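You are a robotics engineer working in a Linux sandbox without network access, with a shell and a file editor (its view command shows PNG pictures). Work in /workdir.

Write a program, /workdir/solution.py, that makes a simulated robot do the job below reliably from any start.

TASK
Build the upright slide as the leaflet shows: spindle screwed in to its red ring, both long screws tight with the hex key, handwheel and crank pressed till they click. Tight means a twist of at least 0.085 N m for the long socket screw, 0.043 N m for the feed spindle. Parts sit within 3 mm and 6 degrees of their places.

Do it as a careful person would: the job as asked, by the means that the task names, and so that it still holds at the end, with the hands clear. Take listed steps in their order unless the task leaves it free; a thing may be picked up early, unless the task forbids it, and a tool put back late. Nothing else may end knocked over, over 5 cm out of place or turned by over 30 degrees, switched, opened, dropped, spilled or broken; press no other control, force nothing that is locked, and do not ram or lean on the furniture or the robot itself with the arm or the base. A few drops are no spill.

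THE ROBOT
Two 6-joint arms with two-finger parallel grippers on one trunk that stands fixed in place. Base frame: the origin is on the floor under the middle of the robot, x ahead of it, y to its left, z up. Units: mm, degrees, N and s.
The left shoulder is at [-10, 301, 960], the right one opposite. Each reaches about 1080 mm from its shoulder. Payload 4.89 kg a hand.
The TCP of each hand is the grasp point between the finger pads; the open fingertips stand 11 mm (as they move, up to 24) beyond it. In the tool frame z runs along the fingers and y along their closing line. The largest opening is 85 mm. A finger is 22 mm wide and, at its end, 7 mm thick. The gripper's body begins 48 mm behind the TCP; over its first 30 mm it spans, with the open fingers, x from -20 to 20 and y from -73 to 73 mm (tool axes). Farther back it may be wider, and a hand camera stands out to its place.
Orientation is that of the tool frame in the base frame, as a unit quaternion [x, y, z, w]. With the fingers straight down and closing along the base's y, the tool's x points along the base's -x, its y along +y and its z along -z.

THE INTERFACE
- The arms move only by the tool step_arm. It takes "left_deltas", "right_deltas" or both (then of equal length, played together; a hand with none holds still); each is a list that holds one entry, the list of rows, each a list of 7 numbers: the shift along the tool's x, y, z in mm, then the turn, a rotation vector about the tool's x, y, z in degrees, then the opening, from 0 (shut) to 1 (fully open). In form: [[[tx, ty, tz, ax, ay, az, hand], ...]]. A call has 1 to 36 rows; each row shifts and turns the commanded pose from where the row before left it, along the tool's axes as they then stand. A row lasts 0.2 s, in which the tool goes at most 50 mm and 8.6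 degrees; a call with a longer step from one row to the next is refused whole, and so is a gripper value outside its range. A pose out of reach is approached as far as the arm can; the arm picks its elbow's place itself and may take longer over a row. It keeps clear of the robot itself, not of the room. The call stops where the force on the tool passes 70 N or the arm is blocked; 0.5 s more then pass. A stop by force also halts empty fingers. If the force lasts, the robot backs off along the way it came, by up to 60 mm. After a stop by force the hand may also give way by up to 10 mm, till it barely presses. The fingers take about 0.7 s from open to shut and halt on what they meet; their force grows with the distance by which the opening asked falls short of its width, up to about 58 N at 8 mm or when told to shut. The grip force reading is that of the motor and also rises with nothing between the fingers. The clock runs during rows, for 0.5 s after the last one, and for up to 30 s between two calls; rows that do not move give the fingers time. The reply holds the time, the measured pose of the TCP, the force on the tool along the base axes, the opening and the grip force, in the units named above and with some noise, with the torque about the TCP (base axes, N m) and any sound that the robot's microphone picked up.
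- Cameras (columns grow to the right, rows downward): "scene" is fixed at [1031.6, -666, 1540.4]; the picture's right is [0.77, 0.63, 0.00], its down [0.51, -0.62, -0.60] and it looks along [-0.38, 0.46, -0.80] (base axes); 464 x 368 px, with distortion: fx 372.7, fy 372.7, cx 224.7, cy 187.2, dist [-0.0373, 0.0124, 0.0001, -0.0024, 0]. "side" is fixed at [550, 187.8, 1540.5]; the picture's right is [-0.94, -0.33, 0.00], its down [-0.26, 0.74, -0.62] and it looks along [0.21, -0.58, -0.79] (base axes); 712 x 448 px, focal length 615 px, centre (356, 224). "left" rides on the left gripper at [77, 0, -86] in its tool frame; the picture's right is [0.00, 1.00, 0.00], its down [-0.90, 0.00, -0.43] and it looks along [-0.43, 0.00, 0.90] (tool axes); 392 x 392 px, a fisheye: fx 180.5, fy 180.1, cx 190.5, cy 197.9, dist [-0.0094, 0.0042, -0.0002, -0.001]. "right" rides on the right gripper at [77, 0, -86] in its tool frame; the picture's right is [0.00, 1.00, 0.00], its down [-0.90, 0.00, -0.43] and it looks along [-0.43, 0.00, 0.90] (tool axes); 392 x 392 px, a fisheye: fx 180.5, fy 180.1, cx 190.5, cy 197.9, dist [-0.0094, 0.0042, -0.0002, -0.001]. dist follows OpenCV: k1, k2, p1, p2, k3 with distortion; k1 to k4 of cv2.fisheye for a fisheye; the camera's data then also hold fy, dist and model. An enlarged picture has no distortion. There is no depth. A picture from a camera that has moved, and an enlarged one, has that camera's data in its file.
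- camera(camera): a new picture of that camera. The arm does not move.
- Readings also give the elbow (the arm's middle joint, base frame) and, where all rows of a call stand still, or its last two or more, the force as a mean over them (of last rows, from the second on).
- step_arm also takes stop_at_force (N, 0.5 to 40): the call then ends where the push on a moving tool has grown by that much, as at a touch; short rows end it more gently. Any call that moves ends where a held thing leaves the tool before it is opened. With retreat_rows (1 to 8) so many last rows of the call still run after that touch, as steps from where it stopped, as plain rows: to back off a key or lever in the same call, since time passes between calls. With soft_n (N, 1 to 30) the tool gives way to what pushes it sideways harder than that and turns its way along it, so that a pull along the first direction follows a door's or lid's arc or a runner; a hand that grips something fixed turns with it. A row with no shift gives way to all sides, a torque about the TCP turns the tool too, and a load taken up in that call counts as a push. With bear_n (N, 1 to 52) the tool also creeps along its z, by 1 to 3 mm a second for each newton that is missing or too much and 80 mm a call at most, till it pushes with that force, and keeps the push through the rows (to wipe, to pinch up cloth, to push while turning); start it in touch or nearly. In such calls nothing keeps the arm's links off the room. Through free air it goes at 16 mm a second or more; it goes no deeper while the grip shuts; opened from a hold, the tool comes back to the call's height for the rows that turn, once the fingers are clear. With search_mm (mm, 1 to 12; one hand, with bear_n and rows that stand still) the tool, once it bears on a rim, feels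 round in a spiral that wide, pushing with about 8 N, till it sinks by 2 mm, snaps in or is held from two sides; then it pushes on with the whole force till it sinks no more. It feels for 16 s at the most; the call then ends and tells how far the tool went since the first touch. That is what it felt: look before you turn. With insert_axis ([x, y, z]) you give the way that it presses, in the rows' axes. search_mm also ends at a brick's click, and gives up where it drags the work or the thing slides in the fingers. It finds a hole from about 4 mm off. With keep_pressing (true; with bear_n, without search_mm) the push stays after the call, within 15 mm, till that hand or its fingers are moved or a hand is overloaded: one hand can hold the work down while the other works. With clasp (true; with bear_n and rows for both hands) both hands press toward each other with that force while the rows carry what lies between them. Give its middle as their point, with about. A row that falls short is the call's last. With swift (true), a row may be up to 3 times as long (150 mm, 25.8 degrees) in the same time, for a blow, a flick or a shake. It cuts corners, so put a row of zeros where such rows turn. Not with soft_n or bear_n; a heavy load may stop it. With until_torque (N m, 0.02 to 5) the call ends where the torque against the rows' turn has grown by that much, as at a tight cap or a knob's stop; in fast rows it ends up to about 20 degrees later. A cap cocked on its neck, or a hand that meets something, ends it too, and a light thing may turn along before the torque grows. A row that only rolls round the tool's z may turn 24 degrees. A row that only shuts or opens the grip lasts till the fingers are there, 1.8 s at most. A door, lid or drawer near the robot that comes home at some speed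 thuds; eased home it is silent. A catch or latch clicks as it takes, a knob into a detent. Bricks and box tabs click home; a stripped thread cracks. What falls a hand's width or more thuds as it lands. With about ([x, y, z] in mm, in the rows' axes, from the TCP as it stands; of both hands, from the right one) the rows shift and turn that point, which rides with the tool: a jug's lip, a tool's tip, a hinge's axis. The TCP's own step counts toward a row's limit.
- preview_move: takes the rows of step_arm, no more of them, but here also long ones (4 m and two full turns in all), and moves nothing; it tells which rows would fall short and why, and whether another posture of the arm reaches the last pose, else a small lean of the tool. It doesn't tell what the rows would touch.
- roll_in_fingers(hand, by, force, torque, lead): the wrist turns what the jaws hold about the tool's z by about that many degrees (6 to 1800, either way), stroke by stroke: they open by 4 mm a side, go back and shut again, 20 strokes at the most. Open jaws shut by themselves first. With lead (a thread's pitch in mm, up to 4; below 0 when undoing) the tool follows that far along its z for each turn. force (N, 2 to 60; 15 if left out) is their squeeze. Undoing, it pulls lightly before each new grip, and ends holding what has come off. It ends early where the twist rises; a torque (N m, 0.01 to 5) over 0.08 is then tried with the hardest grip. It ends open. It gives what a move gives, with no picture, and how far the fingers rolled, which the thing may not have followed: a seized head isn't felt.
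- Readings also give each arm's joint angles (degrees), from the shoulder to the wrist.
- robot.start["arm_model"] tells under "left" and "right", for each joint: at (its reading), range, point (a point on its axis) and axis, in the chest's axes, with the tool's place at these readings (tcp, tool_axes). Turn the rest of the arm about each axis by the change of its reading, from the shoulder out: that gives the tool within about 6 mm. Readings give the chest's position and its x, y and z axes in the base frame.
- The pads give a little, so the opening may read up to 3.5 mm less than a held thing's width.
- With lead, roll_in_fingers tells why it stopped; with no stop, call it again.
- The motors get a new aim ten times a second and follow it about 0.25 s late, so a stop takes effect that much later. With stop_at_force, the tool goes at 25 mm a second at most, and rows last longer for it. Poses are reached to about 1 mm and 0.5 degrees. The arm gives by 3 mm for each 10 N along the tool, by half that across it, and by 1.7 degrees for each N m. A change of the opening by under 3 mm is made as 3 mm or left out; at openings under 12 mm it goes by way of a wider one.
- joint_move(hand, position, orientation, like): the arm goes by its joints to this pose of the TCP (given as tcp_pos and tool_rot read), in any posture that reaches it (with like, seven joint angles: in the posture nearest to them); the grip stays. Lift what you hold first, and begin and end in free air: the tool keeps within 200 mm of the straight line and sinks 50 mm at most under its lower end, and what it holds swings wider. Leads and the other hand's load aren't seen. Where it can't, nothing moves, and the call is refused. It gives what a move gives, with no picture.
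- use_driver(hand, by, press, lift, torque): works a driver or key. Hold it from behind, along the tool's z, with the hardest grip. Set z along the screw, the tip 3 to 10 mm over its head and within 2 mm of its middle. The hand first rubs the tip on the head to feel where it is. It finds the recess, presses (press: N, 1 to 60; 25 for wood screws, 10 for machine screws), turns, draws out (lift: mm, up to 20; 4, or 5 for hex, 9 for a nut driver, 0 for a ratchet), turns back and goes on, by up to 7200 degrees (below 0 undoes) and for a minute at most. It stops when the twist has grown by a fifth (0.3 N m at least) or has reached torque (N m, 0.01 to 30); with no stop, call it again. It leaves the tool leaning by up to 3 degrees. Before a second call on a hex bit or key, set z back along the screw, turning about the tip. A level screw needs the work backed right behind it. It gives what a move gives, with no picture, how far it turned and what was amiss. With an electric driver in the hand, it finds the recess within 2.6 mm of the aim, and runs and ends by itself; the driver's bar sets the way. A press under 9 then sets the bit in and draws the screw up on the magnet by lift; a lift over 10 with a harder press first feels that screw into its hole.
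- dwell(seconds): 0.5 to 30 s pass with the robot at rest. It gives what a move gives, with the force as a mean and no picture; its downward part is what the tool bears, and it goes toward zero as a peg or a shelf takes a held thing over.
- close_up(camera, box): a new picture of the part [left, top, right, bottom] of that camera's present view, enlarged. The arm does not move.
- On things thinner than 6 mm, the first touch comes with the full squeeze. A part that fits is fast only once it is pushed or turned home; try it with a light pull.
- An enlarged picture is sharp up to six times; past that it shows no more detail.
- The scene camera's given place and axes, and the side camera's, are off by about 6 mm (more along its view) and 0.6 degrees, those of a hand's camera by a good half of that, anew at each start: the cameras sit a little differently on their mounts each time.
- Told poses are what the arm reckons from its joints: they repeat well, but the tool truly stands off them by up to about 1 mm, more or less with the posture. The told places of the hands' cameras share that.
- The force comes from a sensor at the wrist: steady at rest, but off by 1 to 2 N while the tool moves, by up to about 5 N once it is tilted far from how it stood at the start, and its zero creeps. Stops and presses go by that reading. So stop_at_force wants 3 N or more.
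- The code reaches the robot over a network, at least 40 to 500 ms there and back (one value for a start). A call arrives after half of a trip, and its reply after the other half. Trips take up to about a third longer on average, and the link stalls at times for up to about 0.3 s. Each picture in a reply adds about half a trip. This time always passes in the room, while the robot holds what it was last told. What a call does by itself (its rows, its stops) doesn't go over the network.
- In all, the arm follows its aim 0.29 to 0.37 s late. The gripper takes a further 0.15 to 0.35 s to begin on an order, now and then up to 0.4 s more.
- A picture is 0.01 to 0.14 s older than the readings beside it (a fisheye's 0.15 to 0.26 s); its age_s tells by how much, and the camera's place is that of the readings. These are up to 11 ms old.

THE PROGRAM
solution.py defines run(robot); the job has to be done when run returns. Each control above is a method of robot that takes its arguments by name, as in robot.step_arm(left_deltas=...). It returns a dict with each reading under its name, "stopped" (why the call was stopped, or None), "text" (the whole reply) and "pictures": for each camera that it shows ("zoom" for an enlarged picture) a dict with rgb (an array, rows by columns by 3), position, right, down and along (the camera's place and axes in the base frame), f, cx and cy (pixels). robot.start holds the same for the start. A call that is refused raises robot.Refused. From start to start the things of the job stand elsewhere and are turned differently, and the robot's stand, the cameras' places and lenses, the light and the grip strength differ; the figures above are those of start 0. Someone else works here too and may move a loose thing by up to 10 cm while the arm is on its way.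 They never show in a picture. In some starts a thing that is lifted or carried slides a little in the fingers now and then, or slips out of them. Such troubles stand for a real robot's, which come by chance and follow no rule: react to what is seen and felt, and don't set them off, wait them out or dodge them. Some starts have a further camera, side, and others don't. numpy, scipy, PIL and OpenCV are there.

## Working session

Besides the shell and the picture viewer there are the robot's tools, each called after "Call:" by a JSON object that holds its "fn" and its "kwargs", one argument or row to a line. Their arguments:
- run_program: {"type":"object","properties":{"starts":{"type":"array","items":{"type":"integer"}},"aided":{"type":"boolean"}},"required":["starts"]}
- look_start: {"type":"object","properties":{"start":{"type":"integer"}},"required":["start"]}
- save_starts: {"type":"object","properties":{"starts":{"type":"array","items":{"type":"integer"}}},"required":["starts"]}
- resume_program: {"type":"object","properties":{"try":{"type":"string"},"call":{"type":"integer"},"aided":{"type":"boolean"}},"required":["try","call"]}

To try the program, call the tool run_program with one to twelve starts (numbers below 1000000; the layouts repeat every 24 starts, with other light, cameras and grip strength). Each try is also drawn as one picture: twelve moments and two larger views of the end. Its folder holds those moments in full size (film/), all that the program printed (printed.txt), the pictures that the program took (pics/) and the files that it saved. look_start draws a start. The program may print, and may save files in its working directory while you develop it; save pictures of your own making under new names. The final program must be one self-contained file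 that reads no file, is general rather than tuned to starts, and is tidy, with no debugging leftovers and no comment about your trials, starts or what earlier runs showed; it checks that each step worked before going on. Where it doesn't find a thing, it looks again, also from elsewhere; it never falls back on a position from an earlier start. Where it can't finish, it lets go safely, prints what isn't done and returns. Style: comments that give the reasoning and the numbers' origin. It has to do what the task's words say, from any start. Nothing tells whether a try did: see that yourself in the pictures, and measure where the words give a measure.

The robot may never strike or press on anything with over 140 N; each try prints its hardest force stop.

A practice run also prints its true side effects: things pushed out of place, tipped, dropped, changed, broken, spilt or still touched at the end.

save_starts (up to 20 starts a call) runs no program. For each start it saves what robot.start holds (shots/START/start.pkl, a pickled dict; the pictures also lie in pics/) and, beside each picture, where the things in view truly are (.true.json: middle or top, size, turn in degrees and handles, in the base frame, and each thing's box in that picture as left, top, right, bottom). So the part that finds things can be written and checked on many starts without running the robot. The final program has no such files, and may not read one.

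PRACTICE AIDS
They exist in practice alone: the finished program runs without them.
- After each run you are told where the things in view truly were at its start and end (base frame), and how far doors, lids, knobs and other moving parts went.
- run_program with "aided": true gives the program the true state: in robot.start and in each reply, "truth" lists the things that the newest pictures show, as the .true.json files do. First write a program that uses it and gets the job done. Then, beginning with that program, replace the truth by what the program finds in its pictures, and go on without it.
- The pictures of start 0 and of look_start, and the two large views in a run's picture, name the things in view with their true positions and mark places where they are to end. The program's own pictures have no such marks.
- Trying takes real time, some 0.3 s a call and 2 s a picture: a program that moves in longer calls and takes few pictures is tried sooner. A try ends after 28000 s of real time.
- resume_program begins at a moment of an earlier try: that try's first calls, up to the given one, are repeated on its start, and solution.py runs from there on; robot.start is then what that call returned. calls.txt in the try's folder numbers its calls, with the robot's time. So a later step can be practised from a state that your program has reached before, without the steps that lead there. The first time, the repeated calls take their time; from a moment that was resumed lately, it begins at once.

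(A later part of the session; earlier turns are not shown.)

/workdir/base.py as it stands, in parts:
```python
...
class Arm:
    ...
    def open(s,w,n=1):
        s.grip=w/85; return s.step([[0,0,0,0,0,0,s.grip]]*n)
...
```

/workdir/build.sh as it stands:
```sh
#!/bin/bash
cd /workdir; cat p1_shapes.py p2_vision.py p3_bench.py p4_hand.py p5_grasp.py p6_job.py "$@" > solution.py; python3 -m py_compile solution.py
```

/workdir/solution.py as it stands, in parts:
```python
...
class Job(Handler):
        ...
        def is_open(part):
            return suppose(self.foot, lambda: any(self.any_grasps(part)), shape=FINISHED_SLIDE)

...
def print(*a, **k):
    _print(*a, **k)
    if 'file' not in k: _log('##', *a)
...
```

```bash
cd /workdir && sed -n 381,700p p6_job.py
```

```text
        place = best_placing(hand, hand.held, hand.hold, hand.width, places, lift)
        if place is None:
            raise Setback(f"no room to put the {hand.held.name} in place")
        return place

    def check_hold(self):
        """Measures the held part; against another background if it doesn't stand out, or after a setback."""
        hand = self.hand
        for spin in (0, 50, -100)[self.tries % 2:]:
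            if spin:
                hand.travel(hand.raised(turn(Z, spin, hand.pose[:3, 3]) @ hand.pose, hand.pose[2, 3] + 20))
            if hand.measure_hold():
                return
        hand.is_askew = True
        raise Setback(f"the {hand.held.name} is not to be made out in the fingers")

    def hover(self, place, entry):
        """Brings the held part over a place, and measures it there: it may have slid on the way."""
        hand = self.hand
        for _ in range(3):
            before = hand.hold
            poses = [shift((entry + gap) * Z) @ place @ inverse(before) for gap in (18, 12)]
            hand.travel(next(filter(hand.posture, poses), poses[-1]))
            if not hand.measure_hold(is_at_seat=True):
                self.check_hold()
            elif length((hand.hold - before)[:3, 3]) < 2:
                return
        raise Setback(f"the {hand.held.name} does not stay put in the fingers")

    def descend(self, goal):
        """Lowers the held part toward a pose until it is felt.

        Over a long way the arm drifts by enough to lean the loose slide, so that is taken in
        stages, each of which brings the gripped spot back into line.
        """
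        hand, part = self.hand, self.hand.held
        spot, aside = GRIPS[part.name][0].spot, 0 * X
        distance = part.position[2] - goal[2, 3]
        stages = int(distance / 30) + 1
        for _ in range(stages):
            if hand.line(shift(aside - distance / stages * Z) @ hand.pose, 1.6, stop_at_force=8, soft_n=3):
                return
            aside = (carry(goal, spot) - carry(part.pose, spot)) * [1, 1, 0]

    def lower_onto(self, place, entry, is_rest=True):
        """Lowers the held part to a place that it starts to enter `entry` higher.

        The hand is sent well below a place where the part should come to rest, so that it is
        felt there.  If it is held up on the way, it is lifted a little and tried slightly aside.
        """
        hand, part = self.hand, self.hand.held
        if part.shape.is_rod:
            self.check_hold()  # while its tip is still clear of the seat
        self.hover(place, entry)
        idle = hand.weigh() if part.name in THREADED_PARTS else None
        height, slack = entry + 1, min(3, 0.7 * entry)
        # A rod that was taken up lying may be tipped toward the camera, which hardly shows.
        across = np.cross(Z, hand.pose[:3, 1])
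        wider = [miss * across for miss in (2, -2, 3.5, -3.5) if part.shape.is_rod and hand.pose[2, 2] > -0.9]
        for nudge in NUDGES + wider:
            hand.settle(shift(nudge + (height + 2) * Z) @ place @ inverse(hand.hold), hand.hold[:3, 3])
            self.descend(shift(nudge - 9 * is_rest * Z) @ place)
            if part.position[2] - place[2, 3] >= slack:
                hand.measure_hold(is_at_seat=True)  # it may have slid, or been turned by a touch on the rim
            height = part.position[2] - place[2, 3]
            if -3 < height < slack or part.name in THREADED_PARTS and height < 10 and self.has_caught(idle):
                return
            if height < 0:
                break
        hand.rise(entry + 18 - height, step=5)
        raise Setback(f"the {part.name} does not go home")

    def has_caught(self, idle):
        """Whether a thread has taken hold: a small lift then brings the table (2 N) or more along."""
        hand = self.hand
        has_caught = hand.line(shift(4 * Z) @ hand.pose, 1, stop_at_force=4) or hand.weigh() > idle + 1
        if has_caught:
            hand.lower(8, force=4, step=1)
        return bool(has_caught)

    def let_go(self, place, gap=RELEASE_GAP):
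        hand = self.hand
        part, hand.held = hand.held, None
        hand.pause()  # a part that is let go while it still rocks may jump
        hand.set_fingers(min(hand.width + 2 * gap + 1, FULL_OPENING))
        part.pose = place
        hand.back_off()

    def set_down(self, places):
        """Puts the held part on the mat, at the first of the places that has room for the hand."""
        hand = self.hand
        place = next((place for place in places if best_placing(
            hand, hand.held, hand.hold, hand.width, [place], HOVER) is not None), None)
        if place is None:
            raise Setback(f"no room to put the {hand.held.name} down")
        hand.travel(shift(18 * Z) @ place @ inverse(hand.hold))
        hand.measure_hold()
        hand.settle(shift(10 * Z) @ place @ inverse(hand.hold), within=1)
        if not hand.lower(20, force=6, step=1.6):
            raise Setback("the mat was not felt")
        self.let_go(place)

    def places_in(self, hole, spins):
        straight_or_tipped = hole.pose, self.tipping(hole) @ hole.pose
        return [pose @ turn(Z, spin) for pose in straight_or_tipped for spin in spins]

    def stand(self, part, options):
        """Stands a part in a hole: the first of the options (hole, spins) that the hand can manage."""
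        hand = self.hand
        for hole, spins in options:
            places, lift = self.places_in(hole, spins), hole.depth + 12
            if hand.held is not part:
                if part.hole and not any(self.plans(part, places, lift)):
                    continue
                self.fetch(part, places, lift)
            place = best_placing(hand, part, hand.hold, hand.width, places, lift)
            if place is not None:
                mouth = Thing(hole.mouth, hole.pose @ shift(hole.depth * Z))
                place = self.aim([mouth], place @ inverse(hand.hold)) @ place
                self.origin = place, hole  # if it slips now, that is where it is likely to land
                self.lower_onto(place, hole.depth)
                part.hole = hole
                return self.let_go(place)
        raise Unreachable(f"no hole to stand the {part.name} in")

    def rack(self, part):
        self.stand(part, [(hole, EVERY_SPIN) for hole in self.bench.free_holes(part.name)])

    def return_key(self):
        """Puts the key back as it stood at first, unless it is there."""
        key, home = self.key, self.bench.holes["key"][0]
        for _ in range(3):
            if key.hole is home and length(rotation_between(key.pose, home.pose)) < 20:
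                return
            # If it is held the wrong way for that, it goes in as it can and is taken anew.
            self.stand(key, [(home, [0]), (home, EVERY_SPIN)])
        raise Setback("the key does not go back as it stood")

    def laying_poses(self, lean):
        """The poses, the roomiest first, in which the leaning hand or its load all but touches the mat."""
        hand, part, options = self.hand, self.hand.held, []
        obstacles, with_bench = hand.obstacles(ignore=self.bench.fixtures[:1]), hand.obstacles()
        load = carry(hand.hold, part.shape.surface(8))
        opening = round(min(hand.width + 2 * TOPPLE_GAP, FULL_OPENING))
        low = carry(tool_pose((0, 0, 0), 0, lean), np.vstack([gripper(opening)[1], load]))[:, 2].min()
        for spot, yaw in itertools.product(self.free_spots(part), range(0, 360, 20)):
            pose = tool_pose(spot + (2 - low) * Z, yaw, lean)
            pose = shift((spot - carry(pose, load).mean(0)) * [1, 1, 0]) @ pose
            is_on_mat = self.bench.inset(carry(pose, load)).min() > 30
            if is_on_mat and hand.arm_gap(pose, with_bench) >= ARM_MARGIN:
                gap = hand.clearance(pose, obstacles, opening, load, 25)
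                options += [(gap + min(self.bench.room(spot, [part]), 90) / 2, pose)] * int(gap > 8)
        return [pose for _, pose in sorted(options, key=lambda option: -option[0])]

    def shed(self):
        """Lays a part that is held askew on the mat by feel, as nearly the right way up as may be."""
        hand, part = self.hand, self.hand.held
        for lean in sorted(LAYING_LEANS, key=lambda lean: abs(topple(part.name, leaning(hand.hold, lean)))):
            for pose in self.laying_poses(lean)[:12]:
                height = max(HOVER, hand.pose[2, 3] - pose[2, 3])
                above = shift(height * Z) @ pose
                if hand.posture(above) and hand.route(above) is not None:
                    hand.travel(above)
                    hand.lower(height + 30, force=5, step=2.5)
                    part.has_fallen = True
                    self.let_go(part.pose, TOPPLE_GAP)
                    hand.rise(60, stop_at_force=10)
                    return hand.set_fingers(0)
        raise Setback(f"no room to put the {part.name} down")

    def recover(self, part):
        """Finds a part that has fallen, and gets it to lie on the mat as a loose part should."""
        for _ in range(5):
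            if part.hole:
                self.inspect(part)
                break
            pose = self.look_for(part, part.pose)
            if pose is None:
                self.lose(part)
                raise Setback(f"the {part.name} is not where it was")
            part.pose = pose
            # The third row of a pose holds its tilt and its height.
            lies_flat = any(np.allclose(pose[2] - [0, 0, 0, self.bench.height], rest[2], atol=0.02)
                            for rest in rests(part.name))
            if lies_flat and topple(part.name, pose) < 0.5:
                break
            self.rescue(part)
        else:
            raise Setback(f"the {part.name} does not come to lie properly")
        part.has_fallen = False

    def rescue(self, part):
        """Lays a part that has toppled or lies on top of something on a clear spot.

        Taken up with the hand leaning one way and let go with it leaning the other, it turns by
        up to 120 degrees, after which even one that was on its back drops the right way up.
        """
        def rights_it(grasp):
            return min(topple(part.name, leaning(grasp.hold, lean)) for lean in LAYING_LEANS) < 0.7

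        options = self.any_grasps(part)
        if topple(part.name, part.pose) > 0.5:
            righting = (grasp for lean in (45, -45, 35, -35, 20, -20)
                        for grasp in self.any_grasps(part, [lean]))
            options = itertools.chain(filter(rights_it, righting), options)
        grasp = next(filter(self.is_usable, options), None)
        try:
            if grasp is None:
                self.bad_grasps.clear()
                raise Setback(f"no way to take hold of the {part.name}")
            self.pick(part, grasp)
        except Setback:
            part.missed_at.append(part.position)
            if len(part.missed_at) % 2 == 0:  # it may be something else that lies here
                self.lose(part)
            raise
        self.hand.is_askew = True
        self.shed()

    def put_away(self):
        """Frees the hand of what it holds."""
        part = self.hand.held
        if part is None:
            return
        if self.hand.is_askew:  # so high up, it clears all else however it hangs
            self.hand.rise(max(self.bench.height + 300 - self.hand.pose[2, 3], 0), stop_at_force=10)
            self.shed()
        elif part is self.key:
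            self.return_key()
        elif part.name in RACK_HOLES:
            self.rack(part)
        else:
            self.set_down(self.free_places(part))


# ---------------------------------------------------------------------------------------- job

# Where a part goes on the foot: its x, the height of its underside when home and when it first
# meets its seat, the faces to aim by with their x and height, and the ways it may be turned.
Seat = namedtuple("Seat", "kind x home entry marks spins", defaults=[EVERY_SPIN])
COLUMN_TOPS = [(COLUMN_TOP, x, 112) for x in BOTH_COLUMNS]
COLUMN_SEATS = [Seat("column", x, 12, 22, [(FOOT_HOLE, x, 22)]) for x in BOTH_COLUMNS]
RING_SEATS = [Seat("buffer ring", x, 22, 112, [(COLUMN_TOP, x, 112)]) for x in BOTH_COLUMNS]
TABLE_SEAT = Seat("table", 0, 30, 112, COLUMN_TOPS, [0])
SPINDLE_SEAT = Seat("spindle", 0, 70, 72, [(NUT_MOUTH, 0, 72)])
THRUST_SEAT = Seat("thrust ring", 0, 104.5, 146, COLUMN_TOPS)
PLATE_SEAT = Seat("head plate", 0, 108, 146, COLUMN_TOPS, [0, 180])
SCREW_SEATS = [Seat("screw", x, 12, 124, [(PLATE_HOLE, x, 124)]) for x in BOTH_COLUMNS]
COLLAR_SEAT = Seat("collar", 0, 124, 146, [(SPINDLE_TOP, 0, 146)])
WHEEL_SEAT = Seat("handwheel", 0, 138.2, 146, [(COLLAR_TOP, 0, 136)], [0])
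CRANK_SEAT = Seat("crank", CRANK_OFFSET, 146, 153, [(CRANK_HOLE, CRANK_OFFSET, 153)])
FINISHED_SLIDE = Shape().solid((-58, 58), (-38, 38), (0, 22)).solid((-44, 44), (-32, 32), (0, 160))
RING_FALL = 24  # the palm would meet the column's top 18 mm before a buffer ring is down
# Threads: the way down to the stop, the pitch, and a twist of about twice what counts as tight.
SPINDLE_TRAVEL, SPINDLE_PITCH, SPINDLE_TWIST = 9.0, 1.5, 0.1
SCREW_TRAVEL, SCREW_PITCH, SCREW_TWIST, SOCKET_DEPTH = 6.0, 1.0, 0.15, 4.0
STROKE_START, STROKE = 160, 300  # five flats of the hexagon, so the key fits again where it began
PRESS_FORCES = (25, 38, 50)  # push fits take up to 45 N
ATTEMPTS = 12


class Job(Handler):
    """The steps of the leaflet."""

    def has_room(self):
        """Whether the hand can fit the table, lift the screws in and turn the key where the foot stands."""
        hand, pose = self.hand, self.foot.pose
        obstacles = hand.obstacles(ignore=[self.foot])

        def is_clear(x, z, yaws, room):
            tools = (pose @ tool_pose((x, 0, z), yaw) for yaw in yaws)
            return (hand.clearance(tool, obstacles, 68, None, room, ARM_MARGIN + 8) >= room for tool in tools)

        yaws = heading(pose[:3, 3] - hand.shoulder) - heading(pose[:3, 0]) + np.arange(-150, 151, 60)
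        # The TCP's heights over the foot's underside: at the key, at a lifted screw and at the table.
        return (all(all(is_clear(x, 230, yaws, 15)) for x in BOTH_COLUMNS)
                and all(sum(is_clear(x, 310, yaws, 15)) > 3 for x in BOTH_COLUMNS)
                and any(is_clear(0, 73, (0, 180), 5)))

    def has_spare_room(self):
        """Whether the foot has room even if it is set down a little off its place."""
        return all(suppose(self.foot, self.has_room, pose=shift(3 * way) @ self.foot.pose)
                   for way in (X, -X, Y, -Y))

    def ready_foot(self):
        self.put_away()
        self.return_key()
        for _ in range(4):
            self.inspect(self.foot)
            if self.has_room():
                # The foot is labelled on both sides, so the slots may as well face the robot.
                if self.foot.pose[:3, 1] @ (self.foot.position - self.hand.shoulder) < 0:
                    self.foot.pose = self.foot.pose @ turn(Z, 180)
                self.built = [self.foot]
                return
            self.relocate(self.foot, self.has_spare_room)
        raise Setback("no room round the foot")

    def lay_out(self):
        """Brings round the parts that the arm could not get at past the finished slide."""
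        def is_open(part):
            return suppose(self.foot, lambda: any(self.any_grasps(part)), shape=FINISHED_SLIDE)

        self.put_away()
        for part in itertools.filterfalse(is_open, self.loose()):
            self.inspect(part)
            self.move(part, functools.partial(is_open, part))

    def bring(self, seat, fall=0):
        """Fetches a part and holds it on its seat, or `fall` above; returns it and its place."""
        hand, entry = self.hand, seat.entry - seat.home - fall

        def places():
            return [self.foot.pose @ upright([seat.x, 0, seat.home + fall], spin) for spin in seat.spins]

        # Where trying again has not helped, a new grasp may.
        if hand.held is None or hand.held.name != seat.kind or self.tries in (2, 4):
            self.put_away()
            self.return_key()
            part = self.unfitted(seat.kind)
```

```bash
cd /workdir && sed -n 701,980p p6_job.py
```

```text
            if part.name in RACK_HOLES and not part.hole:
                # A rod that has fallen sits truer in the fingers if it is taken from its rack again.
                with contextlib.suppress(Unreachable):
                    self.rack(part)
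            if hand.held is not part:
                self.put_away()
                self.fetch(part, places(), entry + 12)
        part, like = hand.held, self.placing(places(), entry + 12) @ inverse(hand.hold)
        self.track_foot(like)
        marks = [Thing(shape, self.foot.pose @ shift([x, 0, z])) for shape, x, z in seat.marks]
        place = self.aim(marks, like) @ self.placing(places(), entry + 12)
        home = shift(-fall * Z) @ place
        try:
            self.lower_onto(place, entry, is_rest=not fall)
        except Dropped:
            part.pose = home
            if not self.is_seated(part):
                raise
        self.built.append(part)
        return part, home

    def fit(self, seat, fall=0):
        """Fits a part; one that could not be felt home is looked at afterward."""
        part, home = self.bring(seat, fall)
        if self.hand.held:
            self.let_go(home)
        if fall and not self.is_seated(part):
            self.built.remove(part)
            raise Dropped(part)

    def is_seated(self, part):
        """Whether a picture of the slide shows the part where it should be."""
        picture = self.look_at_foot()
        if part.name == "buffer ring":  # half hidden by its column, but unmistakably red
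            return picture.likeness(COLOURS[part.name], around(carry(part.pose, 8 * Z), 20)).max() > 0.4
        return match(picture.behind(self.built), part, flat_play(part.position, 1)).quality > 0.75

    def screw_in_spindle(self):
        """Rolls the spindle in by hand until its red ring stops it, and feels that it is down."""
        if self.built[-1].name != "spindle":
            self.bring(SPINDLE_SEAT)
        hand, spindle = self.hand, self.built[-1]
        if hand.held is spindle and length(carry(hand.hold, [0 * Z, 70 * Z])[:, :2]).max() > 1.5:
            self.let_go(spindle.pose)  # the wrist has to roll about the spindle's own axis
        if hand.held is not spindle:
            self.track_foot()
            self.regrip(spindle)
        hand.held = None
        for _ in range(5):
            stopped = hand.call("roll_in_fingers", hand=hand.name, by=1800, force=20,
                                torque=SPINDLE_TWIST, lead=SPINDLE_PITCH)
            if stopped:
                break
        hand.opening = hand.width
        hand.back_off()
        spindle.pose = self.foot.pose @ shift((SPINDLE_SEAT.home - SPINDLE_TRAVEL) * Z)
        proud = hand.touch(spindle.top)
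        hand.rise(15)
        if not stopped or "twist" not in stopped or proud > HEIGHT_SLACK:
            spindle.pose = shift(max(proud, 0) * Z) @ spindle.pose
            raise Setback("the spindle is not down to its ring")

    def regrip(self, part):
        """Shuts the fingers on a fitted part, from straight above."""
        hand = self.hand
        grasp = next(grasps(hand, part, [0], GRIPS[part.name][0]), None)
        if grasp is None:
            raise Setback(f"no room for the fingers round the {part.name}")
        hand.travel(shift(HOVER * Z) @ grasp.pose)
        hand.set_fingers(grasp.opening)
        hand.settle(shift(HOVER * Z) @ grasp.pose)
        if hand.lower(HOVER, force=6, step=2.5):
            hand.rise(HOVER)
            raise Setback(f"the fingers met something above the {part.name}")
        hand.set_fingers(0)
        if hand.width < grasp.width / 2:
            hand.rise(HOVER)
            self.built.remove(part)
            raise Dropped(part)

    def tighten(self, seat):
        """Drives a screw down with the key, which is taken anew from its rack if it has slid."""
        spot = carry(self.foot.pose, seat.x * X)
        screw = min(self.named("screw"), key=lambda screw: length(screw.position - spot))
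        for _ in range(8):
            if self.hand.held is not self.key or self.hand.slide > SLIDE:
                self.put_away()
            self.bring_key(screw)
            try:
                if self.drive(screw, self.foot.position[2] + seat.home - SCREW_TRAVEL):
                    return
            except Dropped:
                pose = moved_to(self.key.pose, screw.top - SOCKET_DEPTH * Z)
                self.origin = pose, Hole(pose, SOCKET_DEPTH, SCREW_HEAD)  # it may well stand in the socket
                raise
        raise Setback("the key does not stay put in the fingers")

    def bring_key(self, screw):
        """Holds the key over a screw's socket."""
        hand = self.hand
        if hand.held is None:
            if not self.key.hole:  # where it lies, it can't be gripped from behind
                self.return_key()
            self.fetch(self.key, [upright(screw.top, spin) for spin in EVERY_SPIN], 18)
        self.track_foot()
        head = Thing(SCREW_HEAD, shift(screw.top))
        screw.pose = self.aim([head], self.stroke_start(screw.top)) @ screw.pose
        self.check_hold()  # here, since the black tip would not show against the black plate
        if length(hand.hold[:2, 2]) > np.radians(3):
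            self.put_away()
            raise Setback("the key has turned in the fingers")
        hand.travel(shift(18 * Z) @ self.stroke_start(screw.top))
        hand.measure_hold(is_at_seat=True)

    def stroke_start(self, tip):
        """The tool's pose with the key's tip at this point and the wrist wound back for a stroke."""
        hand = self.hand
        pose = tool_pose(tip, heading(tip - hand.shoulder))
        for _ in range(3):
            pose = shift(tip - carry(pose, hand.hold[:3, 3])) @ pose
            posture = hand.posture(pose)
            if posture is None:
                raise Setback("the screw is out of reach")
            pose = pose @ turn(Z, posture[0] - STROKE_START)
        return shift(tip - carry(pose, hand.hold[:3, 3])) @ pose

    def drive(self, screw, bottom):
        """Turns a screw stroke by stroke until the twist rises with the screw at height `bottom`.

        The socket's countersink centres a tip that comes within 1 mm.  There the key takes the
        screw along by friction, and drops in as soon as their flats line up.  A stroke in which
        the key does not sink has missed the countersink, and the next is tried a little aside.
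        Returns False if the key has slid too far in the fingers to go on.
        """
        hand, key = self.hand, self.hand.held
        aim = tip = screw.top
        nudges = iter(NUDGES[1:])
        for _ in range(24):
            if hand.slide > SLIDE:
                return False
            hand.settle(self.stroke_start(tip + 4 * Z), hand.hold[:3, 3], within=0.5)
            hand.lower(18, force=4, step=1.5, soft_n=1.5)
            start, idle = key.position, hand.reading("torque")[2]
            stopped = hand.roll(STROKE, about=hand.hold[:3, 3].tolist(), bear_n=6, soft_n=2,
                                until_torque=0.7 * SCREW_TWIST)
            sunk = start[2] - key.position[2]
            is_tight = stopped and self.pull_tight(bottom + screw.shape.high[2], idle)
            if is_tight or sunk > 0.45:
                left = (screw.position[2] - bottom) * (not is_tight) - STROKE / 360 * SCREW_PITCH
                screw.pose = shift((bottom + max(left, 0) - screw.position[2]) * Z) @ screw.pose
            top = max(screw.top[2], key.position[2] + SOCKET_DEPTH)
            self.draw_key(top)
            if is_tight:
                return True
            nudge = 0 * X if sunk > 0.45 else next(nudges, None)
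            if nudge is None:
                break
            tip = (start if sunk > 0.45 else aim + 1.7 * nudge) * [1, 1, 0] + top * Z
            hand.roll(hand.wrist_roll - STROKE_START)
        raise Setback("the screw does not come tight")

    def pull_tight(self, top, idle):
        """After a stroke has been stopped: whether the screw's head is down at `top` and bears the twist."""
        hand = self.hand
        hand.measure_hold(is_at_seat=True)
        is_tight = False
        if hand.held.position[2] + SOCKET_DEPTH - top < HEIGHT_SLACK:
            # A stop slackens the twist, so it is built up again and read at rest.
            for _ in range(5):
                hand.roll(6, rest=3)
                is_tight = hand.reading("torque")[2] - idle > SCREW_TWIST
                if is_tight:
                    break
        hand.roll(-5)  # under twist the key might bind in the socket and lift the slide
        return is_tight

    def draw_key(self, top):
        """Lifts the key's tip clear of a screw's head, however far the key slides in the fingers."""
        hand = self.hand
        for _ in range(4):
            lacking = top + 4 - hand.held.position[2]
            if lacking < 1.5:
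                return
            # The push has wound the arm up by 3 mm, which the lift has to make good as well.
            hand.play([[0, 0, -(lacking + 3) / 2, 0, 0, 0]] * 2)
            hand.measure_hold(is_at_seat=True)

    def press(self):
        """Presses the part last fitted with shut fingertips, harder and harder until it clicks."""
        hand, part = self.hand, self.built[-1]
        hand.touch(part.top)
        hand.sounds.clear()
        for force in PRESS_FORCES:
            hand.play([np.zeros(6)] * 10, bear_n=force)
            if hand.sounds:
                break
        hand.back_off()
        if not hand.sounds:
            raise Setback(f"the {part.name} did not click")
        part.pose = shift(-1.2 * Z) @ part.pose

    def clear_hands(self):
        self.put_away()
        self.return_key()
        self.hand.travel(self.hand.raised(self.hand.pose, self.bench.height + 300))

    def give_up(self):
        """Puts down what is held, if need be right below the hand, and takes the hand away."""
        hand = self.hand

        def release():
            if hand.held is not None:
                hand.lower(hand.pose[2, 3] - self.bench.height, force=6)
                self.let_go(hand.held.pose)

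        if hand is not None:
            for step in (self.put_away, hand.regroup, self.put_away, release, self.return_key, release,
                         functools.partial(hand.rise, 100, stop_at_force=10)):
                with contextlib.suppress(Setback):
                    step()

    def steps(self):
        do = functools.partial
        return [("finding the bench", self.find_bench),
                ("setting out the foot", self.ready_foot),
                ("laying the parts out", self.lay_out),
                *[("fitting a column", do(self.fit, seat)) for seat in COLUMN_SEATS],
                *[("fitting a buffer ring", do(self.fit, seat, RING_FALL)) for seat in RING_SEATS],
                ("fitting the table", do(self.fit, TABLE_SEAT)),
                ("screwing the spindle in", self.screw_in_spindle),
                ("fitting the thrust ring", do(self.fit, THRUST_SEAT)),
                ("fitting the head plate", do(self.fit, PLATE_SEAT)),
                *[("putting a screw in", do(self.fit, seat)) for seat in SCREW_SEATS],
                *[("tightening a screw", do(self.tighten, seat)) for seat in SCREW_SEATS],
                ("putting the key back", self.return_key),
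                ("fitting the collar", do(self.fit, COLLAR_SEAT)),
                ("fitting the handwheel", do(self.fit, WHEEL_SEAT)),
                ("pressing the handwheel home", self.press),
                ("fitting the crank", do(self.fit, CRANK_SEAT)),
                ("pressing the crank home", self.press),
                ("clearing the hands", self.clear_hands)]

    def attempt(self, step):
        """Tries a step until it works; False if it never does."""
        is_cornered = False
        for self.tries in range(ATTEMPTS):
            try:
                if is_cornered:
                    self.hand.regroup()
                if self.hand and self.hand.is_askew:
                    self.put_away()
                if self.lost:
                    self.survey()
                for part in [part for part in self.bench.parts if part.has_fallen]:
                    self.recover(part)
                step()
                return True
            except Setback as trouble:
                print(f"  setback: {trouble}")
                self.setbacks += 1
                is_cornered = isinstance(trouble, Unreachable)
                if isinstance(trouble, Dropped):
                    # It is looked for where it came from first, and then all over the mat.
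                    trouble.part.pose, trouble.part.hole = self.origin
                    trouble.part.has_fallen = True
        return False


def run(robot):
    job = Job(robot)
    steps = job.steps()
    for number, (name, step) in enumerate(steps):
        if not job.attempt(step):
            job.give_up()
            print("Not done:", "; ".join(name for name, _ in steps[number:]))
            return
    print("The upright slide is built.")
```

```bash
cd /workdir && mkdir -p bak32 && cp p?_*.py bak32/ && ./build.sh && wc -l solution.py && awk 'length > 110 {print FILENAME": "FNR}' solution.py; python3 -m pyflakes solution.py 2>&1 | head; python3 - <<'E'
import ast,re,collections
s=open('solution.py').read(); t=ast.parse(s)
names=collections.Counter(re.findall(r'[A-Za-z_][A-Za-z_0-9]*',s))
for n in ast.walk(t):
    if isinstance(n,(ast.FunctionDef,ast.ClassDef)) and names[n.name]<2: print('unused def',n.name)
    if isinstance(n,ast.Name) and isinstance(n.ctx,ast.Store) and names[n.id]<2: print('unused name',n.id)
    if isinstance(n,ast.Attribute) and isinstance(n.ctx,ast.Store) and names[n.attr]<2: print('unused attr',n.attr)
print('open(' in s.replace('is_open(',''), 'truth' in s, 'pickle' in s)
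E
```

```text
2481 solution.py
python3.13: No module named pyflakes
unused def run
False False False
```

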